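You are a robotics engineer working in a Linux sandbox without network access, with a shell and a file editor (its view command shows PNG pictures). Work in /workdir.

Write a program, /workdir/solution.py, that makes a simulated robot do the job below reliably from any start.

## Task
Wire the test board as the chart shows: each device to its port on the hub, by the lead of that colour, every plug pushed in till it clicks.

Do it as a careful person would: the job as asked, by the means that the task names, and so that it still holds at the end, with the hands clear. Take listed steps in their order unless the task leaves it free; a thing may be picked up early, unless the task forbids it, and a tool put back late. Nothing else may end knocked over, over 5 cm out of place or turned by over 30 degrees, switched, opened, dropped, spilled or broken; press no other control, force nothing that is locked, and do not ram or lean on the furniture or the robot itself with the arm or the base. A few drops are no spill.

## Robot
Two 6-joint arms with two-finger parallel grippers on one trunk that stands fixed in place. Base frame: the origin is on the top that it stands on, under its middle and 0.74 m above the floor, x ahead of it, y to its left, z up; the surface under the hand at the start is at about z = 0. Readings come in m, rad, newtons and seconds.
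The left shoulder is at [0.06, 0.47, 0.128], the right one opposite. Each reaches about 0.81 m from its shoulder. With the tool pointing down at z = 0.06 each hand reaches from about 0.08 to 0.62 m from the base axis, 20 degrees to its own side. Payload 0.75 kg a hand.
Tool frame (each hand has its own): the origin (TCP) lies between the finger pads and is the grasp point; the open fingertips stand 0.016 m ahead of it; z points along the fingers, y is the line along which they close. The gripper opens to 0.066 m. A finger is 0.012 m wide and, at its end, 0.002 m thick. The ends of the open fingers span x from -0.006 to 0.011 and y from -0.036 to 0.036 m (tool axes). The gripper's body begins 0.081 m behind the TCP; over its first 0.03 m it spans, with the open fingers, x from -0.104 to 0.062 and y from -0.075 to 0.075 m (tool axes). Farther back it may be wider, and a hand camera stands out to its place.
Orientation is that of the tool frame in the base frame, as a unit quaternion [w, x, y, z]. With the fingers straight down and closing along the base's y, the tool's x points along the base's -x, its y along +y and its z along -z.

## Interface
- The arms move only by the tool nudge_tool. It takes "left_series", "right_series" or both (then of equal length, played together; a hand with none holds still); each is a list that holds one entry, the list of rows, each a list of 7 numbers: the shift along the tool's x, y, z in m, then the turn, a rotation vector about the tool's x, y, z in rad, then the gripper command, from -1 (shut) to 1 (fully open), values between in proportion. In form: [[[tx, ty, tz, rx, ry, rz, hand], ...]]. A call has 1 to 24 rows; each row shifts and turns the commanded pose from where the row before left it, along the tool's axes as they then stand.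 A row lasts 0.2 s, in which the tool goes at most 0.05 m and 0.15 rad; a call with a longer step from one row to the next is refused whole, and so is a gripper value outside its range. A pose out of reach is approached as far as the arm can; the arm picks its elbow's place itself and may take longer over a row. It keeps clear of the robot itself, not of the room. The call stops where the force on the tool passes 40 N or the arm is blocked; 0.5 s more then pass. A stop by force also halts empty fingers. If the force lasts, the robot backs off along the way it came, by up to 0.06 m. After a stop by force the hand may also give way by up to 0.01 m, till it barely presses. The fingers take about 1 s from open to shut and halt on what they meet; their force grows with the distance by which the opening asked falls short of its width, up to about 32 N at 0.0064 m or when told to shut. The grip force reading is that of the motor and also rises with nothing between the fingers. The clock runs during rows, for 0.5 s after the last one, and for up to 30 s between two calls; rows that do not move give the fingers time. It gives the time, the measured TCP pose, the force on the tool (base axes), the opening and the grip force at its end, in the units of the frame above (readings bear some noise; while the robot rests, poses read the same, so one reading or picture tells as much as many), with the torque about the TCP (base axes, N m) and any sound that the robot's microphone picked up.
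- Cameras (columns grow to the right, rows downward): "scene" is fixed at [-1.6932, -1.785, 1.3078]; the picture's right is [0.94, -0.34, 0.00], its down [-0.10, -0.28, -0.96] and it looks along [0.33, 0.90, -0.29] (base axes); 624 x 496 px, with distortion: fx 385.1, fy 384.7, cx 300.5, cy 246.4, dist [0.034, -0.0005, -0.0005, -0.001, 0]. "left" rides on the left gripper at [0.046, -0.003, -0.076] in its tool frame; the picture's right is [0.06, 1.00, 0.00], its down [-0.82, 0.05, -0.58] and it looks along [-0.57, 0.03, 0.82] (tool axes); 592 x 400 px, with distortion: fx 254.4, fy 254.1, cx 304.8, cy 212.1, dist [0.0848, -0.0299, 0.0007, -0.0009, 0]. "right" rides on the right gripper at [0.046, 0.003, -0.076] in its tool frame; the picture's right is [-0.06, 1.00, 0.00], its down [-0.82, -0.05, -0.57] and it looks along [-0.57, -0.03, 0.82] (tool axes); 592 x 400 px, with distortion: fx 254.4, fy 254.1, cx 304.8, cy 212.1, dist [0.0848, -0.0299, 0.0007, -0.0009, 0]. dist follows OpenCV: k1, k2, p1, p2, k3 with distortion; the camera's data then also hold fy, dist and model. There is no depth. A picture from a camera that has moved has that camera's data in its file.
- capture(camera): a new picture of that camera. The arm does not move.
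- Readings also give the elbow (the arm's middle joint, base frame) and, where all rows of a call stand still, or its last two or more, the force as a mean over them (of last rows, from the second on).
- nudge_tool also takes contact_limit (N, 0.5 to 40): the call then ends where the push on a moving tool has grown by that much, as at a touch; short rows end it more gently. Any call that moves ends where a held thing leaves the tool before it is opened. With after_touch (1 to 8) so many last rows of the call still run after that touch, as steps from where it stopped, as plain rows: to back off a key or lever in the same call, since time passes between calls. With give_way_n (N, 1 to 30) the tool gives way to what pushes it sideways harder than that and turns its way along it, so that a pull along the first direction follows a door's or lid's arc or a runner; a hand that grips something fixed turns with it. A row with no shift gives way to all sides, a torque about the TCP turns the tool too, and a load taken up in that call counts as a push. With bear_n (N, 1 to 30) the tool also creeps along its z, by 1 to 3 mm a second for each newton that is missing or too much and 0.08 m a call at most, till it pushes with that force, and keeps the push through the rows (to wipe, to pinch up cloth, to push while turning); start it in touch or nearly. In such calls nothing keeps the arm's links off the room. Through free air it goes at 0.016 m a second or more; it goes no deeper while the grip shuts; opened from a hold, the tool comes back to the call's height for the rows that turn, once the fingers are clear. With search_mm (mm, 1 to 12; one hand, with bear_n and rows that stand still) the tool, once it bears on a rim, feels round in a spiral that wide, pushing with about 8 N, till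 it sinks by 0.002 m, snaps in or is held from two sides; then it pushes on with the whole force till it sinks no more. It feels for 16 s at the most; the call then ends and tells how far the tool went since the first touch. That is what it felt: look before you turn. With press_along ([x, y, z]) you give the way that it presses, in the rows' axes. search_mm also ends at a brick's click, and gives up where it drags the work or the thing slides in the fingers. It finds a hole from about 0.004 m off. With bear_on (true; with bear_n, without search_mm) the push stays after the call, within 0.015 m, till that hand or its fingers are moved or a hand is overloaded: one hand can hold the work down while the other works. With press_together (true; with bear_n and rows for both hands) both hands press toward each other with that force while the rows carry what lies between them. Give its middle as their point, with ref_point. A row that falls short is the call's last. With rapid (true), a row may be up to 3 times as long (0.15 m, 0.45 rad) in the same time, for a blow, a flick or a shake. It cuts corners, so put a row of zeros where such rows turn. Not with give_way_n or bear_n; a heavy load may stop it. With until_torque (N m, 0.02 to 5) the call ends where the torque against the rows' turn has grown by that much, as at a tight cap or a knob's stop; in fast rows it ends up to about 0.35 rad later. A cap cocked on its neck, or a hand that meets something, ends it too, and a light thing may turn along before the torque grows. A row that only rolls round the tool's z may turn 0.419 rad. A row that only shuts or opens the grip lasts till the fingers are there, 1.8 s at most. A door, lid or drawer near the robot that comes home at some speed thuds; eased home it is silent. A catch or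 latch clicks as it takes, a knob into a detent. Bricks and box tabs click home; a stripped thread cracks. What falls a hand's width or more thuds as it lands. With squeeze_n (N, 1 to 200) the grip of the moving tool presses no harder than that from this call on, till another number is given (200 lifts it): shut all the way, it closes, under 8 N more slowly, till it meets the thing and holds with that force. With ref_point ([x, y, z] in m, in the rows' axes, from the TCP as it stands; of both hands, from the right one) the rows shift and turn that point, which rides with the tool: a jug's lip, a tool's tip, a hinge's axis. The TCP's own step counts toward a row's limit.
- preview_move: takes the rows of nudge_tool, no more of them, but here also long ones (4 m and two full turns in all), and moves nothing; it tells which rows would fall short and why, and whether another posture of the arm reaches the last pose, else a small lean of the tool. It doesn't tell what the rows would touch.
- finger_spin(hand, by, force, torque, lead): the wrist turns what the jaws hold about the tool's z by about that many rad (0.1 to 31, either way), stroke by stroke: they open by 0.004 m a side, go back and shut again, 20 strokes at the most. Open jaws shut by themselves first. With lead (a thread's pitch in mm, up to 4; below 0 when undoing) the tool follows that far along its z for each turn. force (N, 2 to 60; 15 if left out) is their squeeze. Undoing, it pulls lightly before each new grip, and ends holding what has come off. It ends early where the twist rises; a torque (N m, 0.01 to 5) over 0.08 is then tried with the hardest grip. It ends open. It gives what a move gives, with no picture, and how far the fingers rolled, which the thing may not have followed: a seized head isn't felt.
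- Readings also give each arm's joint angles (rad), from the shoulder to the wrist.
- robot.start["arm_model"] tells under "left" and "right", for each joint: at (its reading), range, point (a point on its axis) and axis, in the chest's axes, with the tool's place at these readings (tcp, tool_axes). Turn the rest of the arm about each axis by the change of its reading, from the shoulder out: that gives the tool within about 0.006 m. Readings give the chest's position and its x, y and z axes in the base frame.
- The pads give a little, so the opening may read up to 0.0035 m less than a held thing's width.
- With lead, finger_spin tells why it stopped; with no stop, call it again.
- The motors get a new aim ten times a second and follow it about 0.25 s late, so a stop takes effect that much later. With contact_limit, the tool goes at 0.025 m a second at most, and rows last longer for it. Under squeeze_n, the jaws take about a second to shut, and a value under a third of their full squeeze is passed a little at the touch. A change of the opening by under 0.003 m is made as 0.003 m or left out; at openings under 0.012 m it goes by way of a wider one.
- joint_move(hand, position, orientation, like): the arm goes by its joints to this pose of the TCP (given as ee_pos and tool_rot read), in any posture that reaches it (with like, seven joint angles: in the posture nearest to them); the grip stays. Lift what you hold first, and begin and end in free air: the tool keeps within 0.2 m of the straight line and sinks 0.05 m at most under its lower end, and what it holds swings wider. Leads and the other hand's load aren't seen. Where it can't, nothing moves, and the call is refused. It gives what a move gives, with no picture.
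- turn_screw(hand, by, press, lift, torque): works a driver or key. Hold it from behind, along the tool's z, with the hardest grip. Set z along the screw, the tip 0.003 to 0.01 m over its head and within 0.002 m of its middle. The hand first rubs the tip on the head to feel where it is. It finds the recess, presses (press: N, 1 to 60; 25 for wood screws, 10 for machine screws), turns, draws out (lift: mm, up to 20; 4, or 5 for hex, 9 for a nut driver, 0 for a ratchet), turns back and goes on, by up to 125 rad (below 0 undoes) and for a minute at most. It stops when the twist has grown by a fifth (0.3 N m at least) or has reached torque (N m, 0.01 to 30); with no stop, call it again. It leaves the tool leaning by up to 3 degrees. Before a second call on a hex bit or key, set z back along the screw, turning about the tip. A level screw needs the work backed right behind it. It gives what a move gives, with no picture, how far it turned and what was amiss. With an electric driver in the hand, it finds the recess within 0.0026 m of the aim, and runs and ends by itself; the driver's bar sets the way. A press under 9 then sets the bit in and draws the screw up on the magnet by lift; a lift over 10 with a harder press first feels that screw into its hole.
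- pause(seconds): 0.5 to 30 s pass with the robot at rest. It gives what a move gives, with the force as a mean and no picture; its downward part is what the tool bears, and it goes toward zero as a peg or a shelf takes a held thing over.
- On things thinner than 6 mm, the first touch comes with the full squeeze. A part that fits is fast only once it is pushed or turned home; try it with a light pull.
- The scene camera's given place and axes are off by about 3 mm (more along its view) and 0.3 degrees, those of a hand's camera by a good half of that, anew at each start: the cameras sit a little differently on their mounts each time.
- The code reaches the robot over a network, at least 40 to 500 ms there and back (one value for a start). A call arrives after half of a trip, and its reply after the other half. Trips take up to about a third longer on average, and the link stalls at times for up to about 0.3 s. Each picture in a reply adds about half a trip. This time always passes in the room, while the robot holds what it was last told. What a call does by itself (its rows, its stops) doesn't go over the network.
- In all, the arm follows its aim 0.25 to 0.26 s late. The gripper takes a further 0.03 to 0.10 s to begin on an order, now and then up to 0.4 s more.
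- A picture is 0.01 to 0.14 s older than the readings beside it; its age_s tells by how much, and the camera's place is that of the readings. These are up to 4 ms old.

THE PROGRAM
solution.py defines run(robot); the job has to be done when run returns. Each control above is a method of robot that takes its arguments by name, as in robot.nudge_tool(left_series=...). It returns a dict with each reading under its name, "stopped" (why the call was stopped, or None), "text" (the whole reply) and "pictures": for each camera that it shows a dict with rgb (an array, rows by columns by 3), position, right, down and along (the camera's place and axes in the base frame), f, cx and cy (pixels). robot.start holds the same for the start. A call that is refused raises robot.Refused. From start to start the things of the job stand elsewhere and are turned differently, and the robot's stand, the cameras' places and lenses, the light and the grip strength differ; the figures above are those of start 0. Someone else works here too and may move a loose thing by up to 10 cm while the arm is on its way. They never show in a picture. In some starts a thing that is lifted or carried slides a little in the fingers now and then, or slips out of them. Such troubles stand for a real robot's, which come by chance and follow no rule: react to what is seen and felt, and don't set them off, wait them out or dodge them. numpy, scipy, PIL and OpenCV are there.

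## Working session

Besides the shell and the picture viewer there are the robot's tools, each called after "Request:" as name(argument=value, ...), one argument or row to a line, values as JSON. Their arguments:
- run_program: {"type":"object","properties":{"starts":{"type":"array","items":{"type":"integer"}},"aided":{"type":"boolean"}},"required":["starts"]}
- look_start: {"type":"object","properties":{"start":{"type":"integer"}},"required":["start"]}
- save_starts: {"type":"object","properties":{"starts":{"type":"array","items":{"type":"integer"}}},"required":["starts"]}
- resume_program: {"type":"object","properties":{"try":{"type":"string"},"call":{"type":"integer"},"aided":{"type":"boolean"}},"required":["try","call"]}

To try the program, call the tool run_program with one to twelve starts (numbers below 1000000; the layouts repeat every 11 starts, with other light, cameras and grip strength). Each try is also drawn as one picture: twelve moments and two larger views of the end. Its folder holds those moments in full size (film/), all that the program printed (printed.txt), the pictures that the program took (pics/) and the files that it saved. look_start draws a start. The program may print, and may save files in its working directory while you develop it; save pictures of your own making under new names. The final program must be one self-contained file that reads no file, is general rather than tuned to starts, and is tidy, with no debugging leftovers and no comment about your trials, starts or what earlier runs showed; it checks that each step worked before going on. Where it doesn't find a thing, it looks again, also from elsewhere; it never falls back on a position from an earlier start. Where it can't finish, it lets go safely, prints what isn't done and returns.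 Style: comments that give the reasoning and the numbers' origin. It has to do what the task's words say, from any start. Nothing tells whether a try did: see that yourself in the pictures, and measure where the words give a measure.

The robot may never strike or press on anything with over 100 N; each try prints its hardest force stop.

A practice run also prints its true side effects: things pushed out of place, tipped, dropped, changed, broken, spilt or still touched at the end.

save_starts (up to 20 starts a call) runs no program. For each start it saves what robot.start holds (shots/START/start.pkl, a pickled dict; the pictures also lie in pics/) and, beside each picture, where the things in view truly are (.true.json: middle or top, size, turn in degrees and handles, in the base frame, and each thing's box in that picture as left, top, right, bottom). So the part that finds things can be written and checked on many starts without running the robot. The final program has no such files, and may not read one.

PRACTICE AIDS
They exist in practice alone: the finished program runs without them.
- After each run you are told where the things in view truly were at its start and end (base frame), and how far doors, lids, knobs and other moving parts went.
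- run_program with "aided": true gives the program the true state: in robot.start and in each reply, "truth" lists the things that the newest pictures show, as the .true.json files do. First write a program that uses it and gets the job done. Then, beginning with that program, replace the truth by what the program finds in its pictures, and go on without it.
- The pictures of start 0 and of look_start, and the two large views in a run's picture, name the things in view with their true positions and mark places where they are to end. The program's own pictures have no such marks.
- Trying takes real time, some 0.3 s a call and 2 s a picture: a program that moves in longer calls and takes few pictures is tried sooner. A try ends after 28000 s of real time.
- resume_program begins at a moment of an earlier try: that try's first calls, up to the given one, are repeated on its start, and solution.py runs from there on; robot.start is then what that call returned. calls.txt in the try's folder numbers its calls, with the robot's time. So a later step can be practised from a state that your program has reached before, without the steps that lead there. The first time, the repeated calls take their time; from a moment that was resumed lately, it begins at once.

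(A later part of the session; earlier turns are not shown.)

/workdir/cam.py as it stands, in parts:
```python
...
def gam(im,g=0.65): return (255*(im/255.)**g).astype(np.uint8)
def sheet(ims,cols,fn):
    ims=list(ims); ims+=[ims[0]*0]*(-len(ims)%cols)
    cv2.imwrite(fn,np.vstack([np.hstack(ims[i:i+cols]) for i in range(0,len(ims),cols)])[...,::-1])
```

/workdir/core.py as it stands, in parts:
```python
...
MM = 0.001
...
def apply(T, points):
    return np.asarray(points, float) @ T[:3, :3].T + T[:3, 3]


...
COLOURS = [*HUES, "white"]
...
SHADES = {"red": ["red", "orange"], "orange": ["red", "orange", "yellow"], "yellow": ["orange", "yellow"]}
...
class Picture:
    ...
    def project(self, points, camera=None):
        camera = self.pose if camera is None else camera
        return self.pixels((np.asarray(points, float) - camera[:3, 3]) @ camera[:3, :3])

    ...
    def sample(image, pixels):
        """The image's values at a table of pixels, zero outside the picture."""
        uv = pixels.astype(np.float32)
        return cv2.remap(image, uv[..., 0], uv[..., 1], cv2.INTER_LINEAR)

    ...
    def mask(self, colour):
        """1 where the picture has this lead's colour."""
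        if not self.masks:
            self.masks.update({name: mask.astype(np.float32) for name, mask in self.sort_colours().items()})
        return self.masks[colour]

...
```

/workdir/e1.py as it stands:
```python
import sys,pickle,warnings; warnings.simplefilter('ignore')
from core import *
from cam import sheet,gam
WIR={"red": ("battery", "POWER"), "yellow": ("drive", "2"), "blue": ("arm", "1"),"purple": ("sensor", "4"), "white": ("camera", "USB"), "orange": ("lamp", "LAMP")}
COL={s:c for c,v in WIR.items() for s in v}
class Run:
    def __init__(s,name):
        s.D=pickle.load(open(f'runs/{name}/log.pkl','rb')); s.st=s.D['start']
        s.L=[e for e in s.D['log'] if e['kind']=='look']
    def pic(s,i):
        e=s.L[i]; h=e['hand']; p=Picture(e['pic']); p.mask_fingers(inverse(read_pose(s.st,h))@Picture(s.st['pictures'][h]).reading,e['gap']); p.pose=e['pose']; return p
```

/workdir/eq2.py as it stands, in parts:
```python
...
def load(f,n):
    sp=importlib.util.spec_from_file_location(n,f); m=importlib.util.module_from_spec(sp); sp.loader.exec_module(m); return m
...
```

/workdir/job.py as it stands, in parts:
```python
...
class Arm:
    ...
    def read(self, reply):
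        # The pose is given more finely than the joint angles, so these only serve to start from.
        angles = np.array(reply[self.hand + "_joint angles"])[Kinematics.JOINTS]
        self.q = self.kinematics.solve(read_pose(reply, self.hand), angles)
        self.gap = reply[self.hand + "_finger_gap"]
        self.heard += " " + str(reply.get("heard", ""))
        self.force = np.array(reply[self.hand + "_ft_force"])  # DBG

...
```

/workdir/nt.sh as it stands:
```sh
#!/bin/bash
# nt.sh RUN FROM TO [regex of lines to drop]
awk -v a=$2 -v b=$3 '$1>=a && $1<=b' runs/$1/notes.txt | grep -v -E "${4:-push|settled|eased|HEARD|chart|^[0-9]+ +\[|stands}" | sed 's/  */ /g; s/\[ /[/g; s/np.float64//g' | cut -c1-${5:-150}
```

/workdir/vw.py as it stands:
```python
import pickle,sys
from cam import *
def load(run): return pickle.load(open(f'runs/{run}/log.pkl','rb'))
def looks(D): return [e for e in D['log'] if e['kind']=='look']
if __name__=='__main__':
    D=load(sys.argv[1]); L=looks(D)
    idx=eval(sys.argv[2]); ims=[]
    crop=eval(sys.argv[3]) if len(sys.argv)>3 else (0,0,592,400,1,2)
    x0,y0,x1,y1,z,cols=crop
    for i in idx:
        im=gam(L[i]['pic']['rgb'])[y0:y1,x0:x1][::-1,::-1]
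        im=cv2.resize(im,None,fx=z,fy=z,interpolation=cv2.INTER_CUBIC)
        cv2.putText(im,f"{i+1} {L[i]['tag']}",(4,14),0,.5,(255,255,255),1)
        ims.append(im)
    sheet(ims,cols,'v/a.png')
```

```bash
cd /workdir && sed -n 115,232p core.py
```

```text
        bred = a + random.normal(0, jitter, a.shape) * 0.82 ** k + (b - c) * random.choice([0, 0.5], (2500, 1))
        guesses = np.r_[best, bred]
    return guesses[0], scores.max()


# ------------------------------------------------------ Pictures ------------------------------------------------------

# The leads' hues in degrees. The gap between yellow and blue holds the green table.
HUES = {"red": (-20, 15), "orange": (15, 38), "yellow": (38, 64), "blue": (195, 245), "purple": (250, 320)}
COLOURS = [*HUES, "white"]
# Glare and shade move the warm hues into their neighbours' ranges.
SHADES = {"red": ["red", "orange"], "orange": ["red", "orange", "yellow"], "yellow": ["orange", "yellow"]}
TABLE_RGB = np.array([111.0, 136.0, 97.0])  # seen from above in average light
# One finger's outline as its hand's camera sees it, in the tool frame, with y counted outward from the pad.
FINGER_OUTLINE = np.array([(9, 0, 16), (-2, 0, 16), (-10, 0, -50), (-10, 0, -66),
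                           (10, 80, -66), (21, 80, -40), (21, 21, -40)]) * MM


class Picture:
    """A hand camera's picture.

    `reading` is the camera's pose as the robot gives it, `pose` is its pose in the board's frame once that is known,
    and `clear` is 1 at the pixels that nothing hides.
    """

    def __init__(self, data):
        self.rgb = np.asarray(data["rgb"]).astype(np.float32)
        self.grey = self.rgb.mean(axis=2)
        self.focal = np.array([data["f"], data.get("fy", data["f"])], float)
        self.centre = np.array([data["cx"], data["cy"]], float)
        self.dist = np.array(data.get("dist", np.zeros(5)), float)
        axes = np.array([data["right"], data["down"], data["along"]]).T
        self.reading = pose(data["position"], nearest_rotation(axes))
        self.pose = self.reading
        self.clear = np.ones(self.grey.shape, np.float32)
        self.masks = {}

    def project(self, points, camera=None):
        camera = self.pose if camera is None else camera
        return self.pixels((np.asarray(points, float) - camera[:3, 3]) @ camera[:3, :3])

    def pixels(self, c):
        """OpenCV's lens model for points in the camera's frame."""
        depth = np.maximum(c[..., 2], 1e-4)
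        x, y = c[..., 0] / depth, c[..., 1] / depth
        r2 = np.minimum(x * x + y * y, 2.5)  # beyond the picture's corners the polynomial would fold back into it
        k1, k2, p1, p2, k3 = self.dist.tolist()
        k = 1 + r2 * (k1 + r2 * (k2 + r2 * k3))
        xy = np.clip(x * y, -2, 2)
        u = x * k + 2 * p1 * xy + p2 * (r2 + 2 * np.minimum(x * x, r2))
        v = y * k + 2 * p2 * xy + p1 * (r2 + 2 * np.minimum(y * y, r2))
        return np.clip(np.stack([u, v], -1) * self.focal + self.centre, -5000, 5000)

    @staticmethod
    def sample(image, pixels):
        """The image's values at a table of pixels, zero outside the picture."""
        uv = pixels.astype(np.float32)
        return cv2.remap(image, uv[..., 0], uv[..., 1], cv2.INTER_LINEAR)

    def mask_fingers(self, mount, gap):
        for side in (-1, 1):
            corners = (FINGER_OUTLINE + [0, gap / 2, 0]) * [1, side, 1]
            outline = np.concatenate([np.linspace(a, b, 8) for a, b in zip(corners, np.roll(corners, -1, axis=0))])
            cv2.fillPoly(self.clear, [np.round(self.project(outline, mount)).astype(np.int32)], 0.0)
        self.clear[:2] = 0

    def cover(self, image, corners):
        """Zeroes the image where it shows the convex body with these corners."""
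        seen_from = apply(inverse(self.pose), corners)
        if seen_from[:, 2].min() > 0.02:
            cv2.fillConvexPoly(image, cv2.convexHull(np.round(self.pixels(seen_from)).astype(np.int32)), 0.0)

    def without(self, plugs):
        """This picture with these plugs (body and boot, and a millimetre around them) counted as hidden."""
        rest = copy.copy(self)
        rest.clear = self.clear.copy()
        for plug in plugs:
            self.cover(rest.clear, apply(plug, box_corners(-26 * MM, 15 * MM, 17 * MM, 16 * MM)))
        return rest

    def without_leads(self, own):
        """This picture with the leads of the other colours counted as hiding what lies under them."""
        rest, small = copy.copy(self), np.ones((3, 3), np.uint8)
        for colour in set(COLOURS) - set(SHADES.get(own, [own])):
            mask = cv2.morphologyEx((self.mask(colour) * self.clear).astype(np.uint8), cv2.MORPH_OPEN, small)
            _, labels, stats, _ = cv2.connectedComponentsWithStats(mask)
            # A patch of under 60 px is no longer than a plug, and may be a gleam on it or its metal nose.
            long = np.hypot(stats[:, cv2.CC_STAT_WIDTH], stats[:, cv2.CC_STAT_HEIGHT]) > 60
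            rest.clear = rest.clear * (1 - cv2.dilate(mask * long[labels], small))
        return rest

    def table_colour(self):
        """The green table is in every picture, so it serves as the measure of the light and of the camera's cast."""
        rgb = cv2.GaussianBlur(self.rgb, (0, 0), 0.6)
        hue, saturation, value = np.moveaxis(cv2.cvtColor(rgb, cv2.COLOR_RGB2HSV), -1, 0)
        table = (hue > 70) & (hue < 140) & (saturation > 0.14) & (value > 40) & (self.clear > 0)
        return np.median(rgb[table], axis=0) if table.sum() > 500 else TABLE_RGB

    def mask(self, colour):
        """1 where the picture has this lead's colour."""
        if not self.masks:
            self.masks.update({name: mask.astype(np.float32) for name, mask in self.sort_colours().items()})
        return self.masks[colour]

    def sort_colours(self):
        rgb, green = cv2.GaussianBlur(self.rgb, (0, 0), 0.6), self.table_colour()
        hue, saturation, value = np.moveaxis(cv2.cvtColor(rgb, cv2.COLOR_RGB2HSV), -1, 0)
        # Where the red channel is burnt out, warm colours grow pale and drift toward yellow by up to 10 degrees.
        glare = value > 245
        hue = hue - glare * np.interp(saturation, [0.4, 0.6], [10, 0])
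        # White is pale and bright, redder than a gleam on the table, and less red than the wooden plank.
        pale = saturation < np.where(glare, 0.26, 0.33)
        redder = rgb[..., 0] / (rgb[..., 1] + 1) > 1.13 * green[0] / green[1]
        masks = {"white": pale & (value > 0.6 * green[1]) & redder & (rgb[..., 0] < 1.22 * rgb[..., 1])}
        for colour, (low, high) in HUES.items():
            # Warm light dulls blue and purple and gives grey things a warm hue, hence the two thresholds.
            strong = saturation > np.where(glare, 0.26, 0.3 if low > 180 else 0.45)
            masks[colour] = ((hue - low) % 360 < high - low) & strong & (value > 0.2 * green[1])
```

```bash
cd /workdir && cat > p2.py <<'E'
"""Foreign lead in front of the fingers in front looks: area of thick foreign colour over fingers/plug."""
import glob,re
from e1 import *
rows=[]
for d in sorted(glob.glob('runs/02[3467]_*')):
    name=d[5:]; R=Run(name); txt=open(d+'/notes.txt').read().split('\n')
    cur=None; col={}
    for l in txt:
        m=re.match(r'(\d+) ===== (?:again )?(\w+) (\w+)',l)
        if m: cur=(m[2],m[3])
        m=re.match(r'(\d+) +look front',l)
        if m: col[int(m[1])-1]=cur
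    for i,(colour,socket) in col.items():
        e=R.L[i]; p=R.pic(i); tool=e['tool']
        # the fingers' rear faces, just beside the gap, from the plug's top upward
        pts=np.array([[(x,s*(e['gap']/2+y),z) for (x,z) in zip(np.linspace(10*MM,16*MM,14),np.linspace(6*MM,-20*MM,14))] for s in (-1,1) for y in (1.5*MM,2.5*MM,3.5*MM)])
        uv=p.project(apply(tool,pts))
        sc={c:float(p.sample(p.mask(c),uv).sum()) for c in COLOURS if c not in SHADES.get(colour,[colour])}
        c=max(sc,key=sc.get)
        seg=[l for l in txt if l.startswith(f'{i+1} ')]
        rows.append((sc[c],c,name,i,colour,socket,sum(' eased' in l for l in seg),any('snap' in l for l in seg)))
rows.sort(reverse=True); pickle.dump(rows,open('ring_rows.pkl','wb')); print(len(rows))
for r in rows[:24]: print('%.1f'%r[0],*r[1:])
E
python p2.py
```

```text
619
72.3 yellow 024_start19 67 white USB 1 True
71.3 yellow 024_start20 43 white camera 1 True
63.6 yellow 023_start14 36 white camera 1 True
61.6 yellow 024_start19 35 white camera 1 True
56.3 yellow 027_start59 39 white camera 1 True
55.8 yellow 027_start58 56 white camera 1 True
55.1 yellow 026_start53 33 red battery 1 True
54.4 yellow 027_start57 41 red POWER 1 True
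54.4 yellow 023_start26 25 white camera 1 True
53.3 yellow 026_start54 32 red battery 1 True
51.9 yellow 024_start21 36 red POWER 1 True
51.2 yellow 027_start65 37 red battery 1 True
50.6 yellow 024_start41 35 white camera 1 True
50.4 yellow 026_start54 36 red POWER 1 True
49.8 yellow 027_start62 181 white camera 0 False
49.0 yellow 026_start44 31 red POWER 1 True
48.8 yellow 026_start53 44 white camera 1 True
48.7 yellow 023_start13 32 red battery 1 True
48.3 yellow 027_start57 98 white camera 1 True
47.7 yellow 027_start58 59 white USB 1 True
47.1 yellow 024_start41 23 red battery 1 True
47.0 yellow 024_start20 33 red battery 1 True
46.6 yellow 026_start52 35 white camera 1 True
46.5 yellow 027_start64 37 white camera 1 True
```

```bash
cd /workdir && sed -i 's/sc={c:float(p.sample(p.mask(c),uv).sum())/br=p.sample(p.rgb,uv).max(-1)>0.6*p.table_colour()[1]\n        sc={c:float((p.sample(p.mask(c),uv)*br).sum())/' p2.py && python p2.py | head -20 && python - <<'E'
import pickle
from e1 import *
rows=pickle.load(open('ring_rows.pkl','rb')); ims=[]
for r in rows[:16]:
    R=Run(r[2]); im=gam(R.L[r[3]]['pic']['rgb'])[60:330,190:430][::-1,::-1].copy()
    cv2.putText(im,f"{r[2][2]}{r[2][9:]}:{r[3]+1} {r[1]} {r[0]:.0f}",(4,14),0,.5,(255,255,255),1); ims.append(im)
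sheet(ims,4,'v/a.png')
E
```

```text
619
42.0 blue 027_start61 44 yellow 2 1 True
42.0 blue 026_start50 26 yellow 2 1 True
42.0 blue 024_start17 26 yellow 2 1 True
31.0 blue 026_start47 26 yellow 2 1 True
29.0 blue 023_start25 26 yellow 2 1 True
25.0 blue 024_start36 28 yellow 2 0 False
21.0 red 027_start55 60 blue 1 1 True
21.0 blue 026_start36 26 yellow 2 1 True
19.0 yellow 027_start58 65 blue 1 2 True
17.0 orange 027_start57 103 white USB 1 False
17.0 orange 027_start57 101 white USB 1 False
15.0 blue 023_start14 26 yellow 2 1 True
13.0 purple 027_start65 34 white camera 2 True
12.0 purple 027_start56 56 orange LAMP 5 False
4.7 yellow 026_start50 17 blue arm 1 True
2.0 yellow 023_start25 17 blue arm 1 True
1.0 orange 027_start64 65 white USB 0 False
0.0 yellow 027_start65 41 red POWER 1 True
0.0 yellow 027_start65 37 red battery 1 True
```

View /workdir/v/a.png

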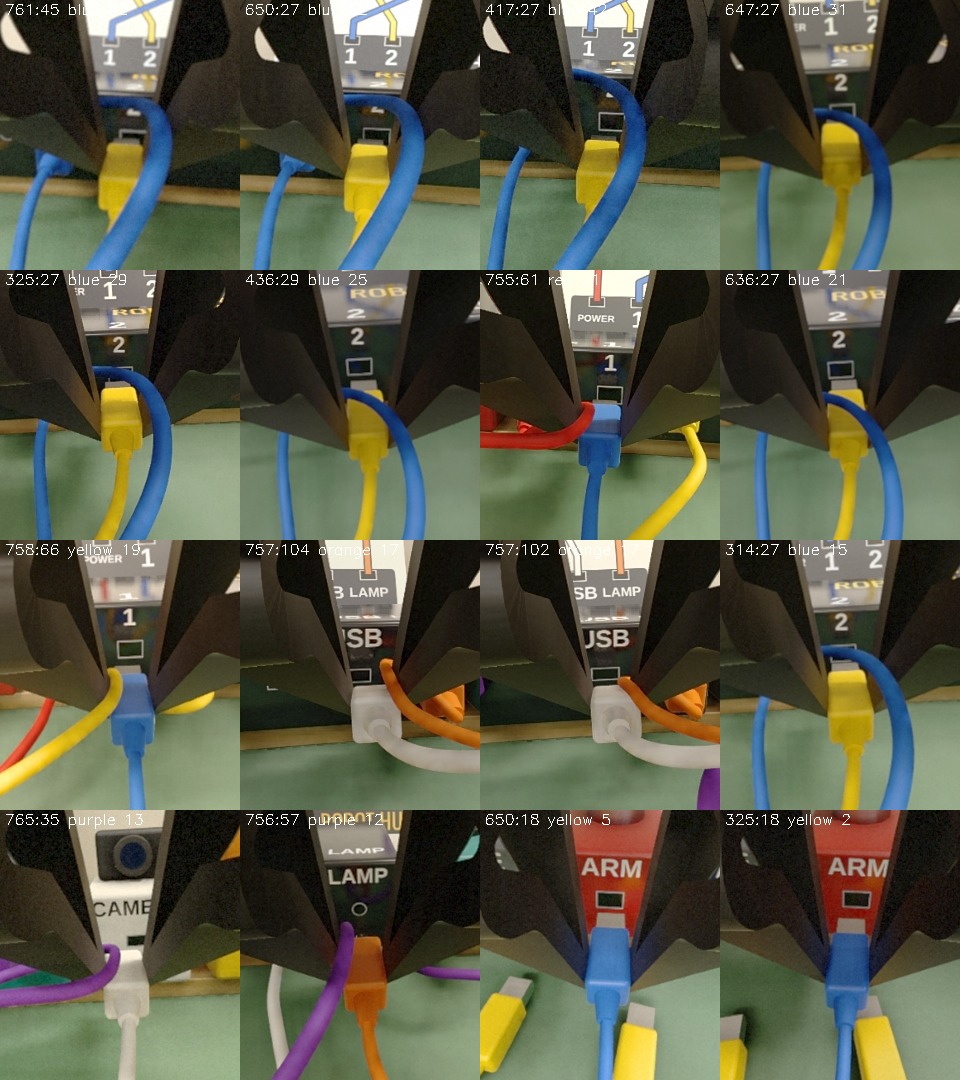

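```bash
cd /workdir && ./nt.sh 026_start50 10 30 "push|settled|eased|HEARD|chart|^[0-9]+ +\[|stands|again|look|held|grip|wider" 140; python - <<'E'
from vw import *
ims=[]
for run,idx in (('026_start50',[15,24,25]),('026_start47',[15,24,25])):
    L=looks(load(run))
    ins=[i for i,e in enumerate(L) if e['tag']=='inspect' and e['hand']=='left']
    for i in idx+[ins[1]]:
        im=gam(L[i]['pic']['rgb'])[::-1,::-1][60:400,90:500].copy(); cv2.putText(im,f"{run[9:]}:{i+1} {L[i]['tag']}",(4,14),0,.5,(255,255,255),1); ims.append(im)
sheet(ims,4,'v/a.png')
E
```

```text
10 {'red': ('battery', 'POWER'), 'orange': ('lamp', 'LAMP'), 'yellow': ('drive', '2'), 'blue': ('arm', '1'), 'purple': ('sensor', '4'), 'whi
11 seen orange [-93. -286.2 6.3 0. 8.3] 0.98 [-83.5 -347.5 6.5 0.5 9.7] 0.99
11 seen blue [-85.6 102.5 6.6 0.4 25.5] 0.98 [-60.1 46. 6.8 0.5 25.5] 0.97
11 seen white [-85.8 -207.4 6.5 -0.2 -27.7] 1.00 [-57.7 -152.4 6.6 -0.1 -27.1] 1.00
12 seen orange [-93. -286.1 6.3 1.1 9.4] 0.99 [-83.4 -347.7 6.4 -1.3 8.1] 0.99
12 seen white [-85.9 -207.7 6.6 0.1 -27.6] 1.00 [-57.7 -152.3 6.5 -0.5 -27.5] 0.98
13 seen orange [-93.3 -286.3 6.8 0.6 8.8] 1.00 [-83.5 -348. 6.8 -1.6 6.6] 0.96
13 seen purple [-132.5 -109.9 6.9 -0.1 0.3] 0.91
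14 seen purple [-131.8 -109.1 7. 0.1 -1.2] 0.99 [-129.7 -46.4 6.7 2.3 2.1] 0.82
14 seen white [-57.8 -152.4 6.9 0.7 -25.7] 0.99
15 seen red [-66.4 376.3 6.8 0.1 12.8] 1.00 [-52. 315.7 6.9 0.4 14. ] 1.00
15 seen yellow [-66.7 168.1 6.8 0.3 -9.3] 1.00 [-55.9 229.3 6.8 0.2 -9.1] 1.00
15 seen blue [-85.4 102.6 6.6 -1.2 23. ] 1.00 [-60.1 46.1 6.7 -0.4 23.4] 1.00
15 seen white [-57.6 -152.4 6.9 0.2 -27.3] 0.96
16 seen red [-52. 315.7 6.8 0.4 13.2] 1.00
16 seen yellow [-66.7 168.2 6.6 0.4 -9.4] 1.00 [-56. 229.4 6.7 0.2 -9.6] 1.00
16 seen blue [-85.5 102.8 6.5 -1.1 23.2] 0.99 [-60.2 46.1 6.6 -0.7 23.1] 0.98
16 ===== blue arm [-85.5 102.8 6.5 -1.1 -0.7 23.2] 10:20:49
17 plan left [12. -1. 0. 28. 0.] clutter 0.0 plain 0.0 bend 1.29
17 back 0 [0.0, 0.0, 0.0, 0.0, 0.0]
19 seen red [-51.8 316. 6.7 0.4 15. ] 1.00
19 seen yellow [-66.4 168.2 6.8 0. -9. ] 1.00 [-55.7 229.5 6.7 0.4 -9.5] 1.00
19 seen blue [-53.9 53.8 6.6 0.5 -29. ] 1.00
19 seen white [-57.6 -152.5 6.8 0.5 -27.4] 0.97
19 ===== blue 1 [-53.9 53.8 6.6 0.5 0.9 -29. ] 10:22:44
20 plan left [12. -1. 0. 28. 0.] clutter 0.0 plain 0.0 bend 0.72
20 back 0 [0.0, 0.0, 0.0, 0.0, 0.0]
22 seen red [-66.2 376.2 6.5 0.7 13.7] 1.00 [-52.1 315.7 6.7 0.4 13.3] 1.00
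22 seen yellow [-66.9 168.3 6.6 0.5 -11.1] 0.82 [-56.2 229.3 6.5 0.4 -9.9] 0.99
22 ===== yellow drive [-56.2 229.3 6.5 0.4 -0.6 -9.9] 10:24:41
23 plan left [20. -1. 0. 28. 0.] clutter 0.0 plain 0.0 bend 1.66
23 back 0 [0.0, 0.0, 0.0, 0.0, 0.0]
25 seen red [-66.2 376. 6.6 0.4 13.8] 1.00 [-52. 315.5 6.8 0.2 13.6] 1.00
25 seen yellow [-65.1 169. 6.7 0.7 -18.7] 0.97
25 ===== yellow 2 [-65.1 169. 6.7 0.7 -0.4 -18.7] 10:25:42
26 plan left [36. -1. 0. 28. 0.] clutter 0.13 plain 0.27 bend 0.98
26 back 0 [0.05, 0.17, 0.29, 0.21, 0.24]
28 seen red [-66.1 376.1 6.4 1.1 14.2] 1.00 [-52. 315.5 6.5 0.2 12.7] 1.00
28 ===== red POWER [-52. 315.5 6.5 0.2 -0.6 12.7] 10:27:32
29 plan left [20. -1. 0. 28. 0.] clutter 0.0 plain 0.0 bend 1.13
29 back 0 [0.0, 0.0, 0.0, 0.0, 0.0]
```

View /workdir/v/a.png

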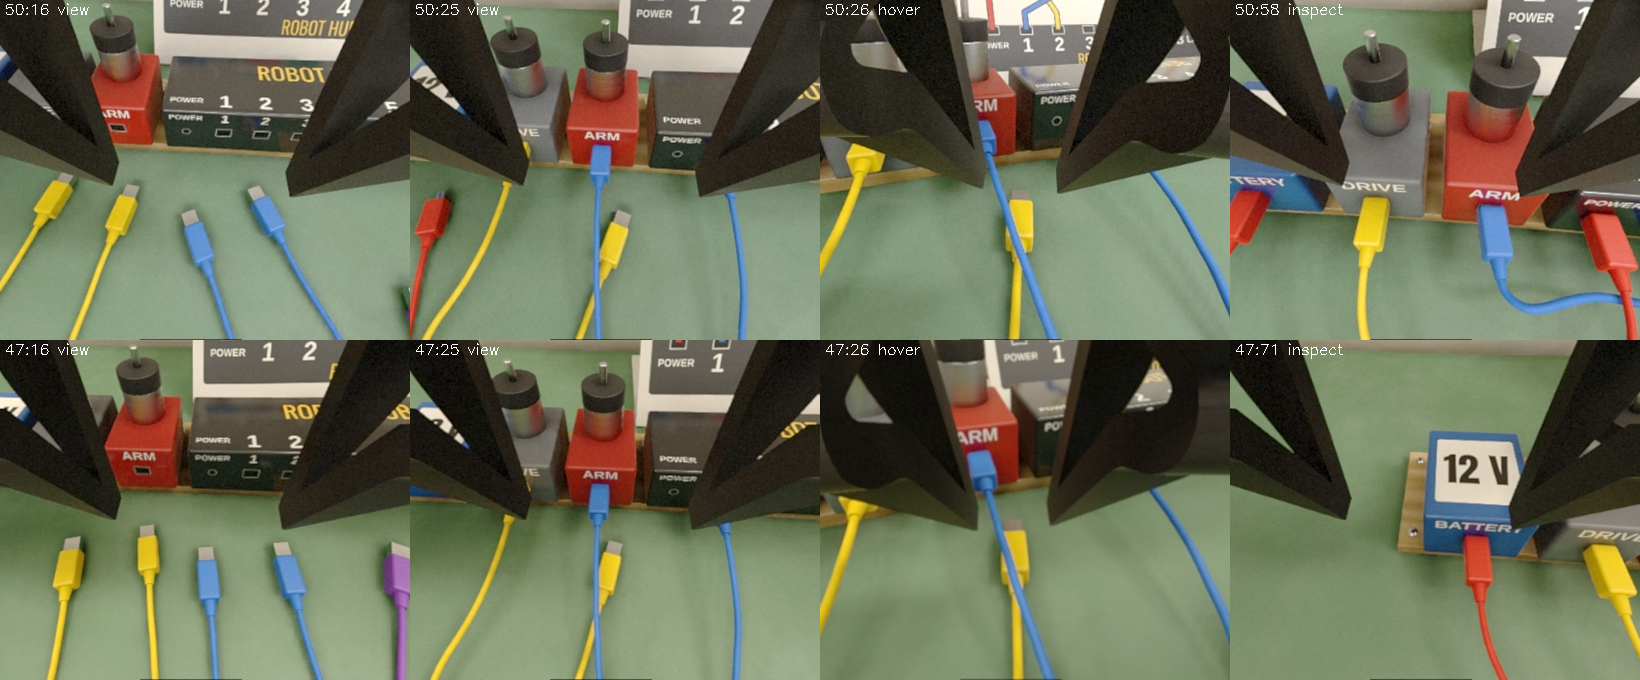

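```bash
cd /workdir && for f in runs/02[3467]_*/notes.txt; do awk -v r=$(basename $(dirname $f) | sed 's/_start/_/') '/=====/{t=$3" "$4} /plan/{p=$0} / grip /{g=$3} /put down/{ if (p ~ /rescue/) {match(p,/clutter [0-9.]+/); c=substr(p,RSTART+8,RLENGTH-8); if (c>0.0) print r,$1,t,"clutter",c,"gap",g}} /pop/{print r,$1,"POP"}' $f; done | head -40; for f in runs/02[346]_*/notes.txt; do grep -h " plan " $f | sed -E 's/.*clutter ([0-9.]+).*/\1/'; done | sort -n | uniq -c | awk '{printf "%s×%s ",$2,$1}'
```

```text
023_10 26 yellow 2 clutter 0.0 gap 0.0141
023_13 48 white USB clutter 0.0 gap 0.0137
024_19 49 POP
024_21 27 yellow 2 clutter 0.0 gap 0.0139
024_24 52 white USB clutter 0.0 gap 0.0024
024_41 44 purple sensor clutter 0.0 gap 0.0024
026_46 56 white USB clutter 0.0 gap 0.0021
026_48 57 yellow 2 clutter 0.0 gap 0.0137
026_52 44 purple sensor clutter 0.0 gap 0.0024
026_54 26 yellow 2 clutter 0.0 gap 0.0139
027_56 60 POP
027_56 149 orange lamp clutter 0.0 gap 0.0027
027_56 193 purple 4 clutter 0.0 gap 0.0129
027_57 50 white camera clutter 0.0 gap 0.0138
027_57 55 white USB clutter 0.19 gap 0.0138
027_57 55 POP
027_57 74 POP
027_57 94 white camera clutter 0.0 gap 0.0139
027_59 22 yellow 2 clutter 0.0 gap 0.0141
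027_59 24 yellow 2 clutter 0.0 gap 0.0141
027_59 26 yellow 2 clutter 0.0 gap 0.0141
027_59 28 yellow 2 clutter 0.0 gap 0.0141
027_59 30 yellow 2 clutter 0.0 gap 0.0139
027_60 50 purple sensor clutter 0.0 gap 0.0026
027_62 48 white camera clutter 0.0 gap 0.0138
027_62 50 white camera clutter 0.0 gap 0.0138
027_62 136 white camera clutter 0.0 gap 0.013
027_62 152 white camera clutter 0.0 gap 0.013
027_62 165 white camera clutter 0.01 gap 0.013
027_65 25 yellow 2 clutter 0.0 gap 0.0138
027_65 35 POP
027_65 35 POP
027_65 44 blue arm clutter 0.0 gap 0.0138
0.0×391 0.01×22 0.02×3 0.03×3 0.04×6 0.05×2 0.06×2 0.07×2 0.09×3 0.1×4 0.11×1 0.13×3 0.14×2 0.18×1 
```

```bash
cd /workdir && ls && wc -l core.py job.py && diff job.py old/job_026.py && diff core.py old/core_026.py && echo same
```

```text
__pycache__
act.py
astcmp.py
ba2.pkl
ba2.py
bposes.pkl
build.py
c1.py
c2.py
c3.py
c4.py
cal.pkl
cam.py
col.pkl
col1.py
col2.py
core.py
dbg1.py
dev.py
dev_solution.py
ds.py
ds_013_start4.pkl
ds_013_start6.pkl
ds_013_start9.pkl
ds_014_start0.pkl
ds_014_start1.pkl
ds_014_start2.pkl
ds_014_start3.pkl
e1.py
e2.py
e3.py
e4.py
e5.py
e6.py
eq.py
eq2.py
ev.py
f1.py
f2.py
geo.py
h1.py
h2.py
h3.py
hf.py
hover_rows.pkl
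hs.py
hs2.py
hs3.py
job.py
k1.py
k2.py
k3.py
k4.py
k5.py
k6.py
kin.py
lay.py
layouts.pkl
mkres.py
nt.sh
old
ortho.png
ortho.py
ov.py
p1.py
p2.py
pics
plane.pkl
plugobs.pkl
r1.py
ring_rows.pkl
runs
s1.py
s2.py
s3.py
s4.py
s5.py
s6.py
sfm.pkl
sfm.py
sfm_tr.py
shots
solution.py
st.py
start0
t1.py
t2.py
t3.py
t4.py
tr.py
tracks.pkl
v
vw.py
  842 core.py
  872 job.py
 1714 total
same
```

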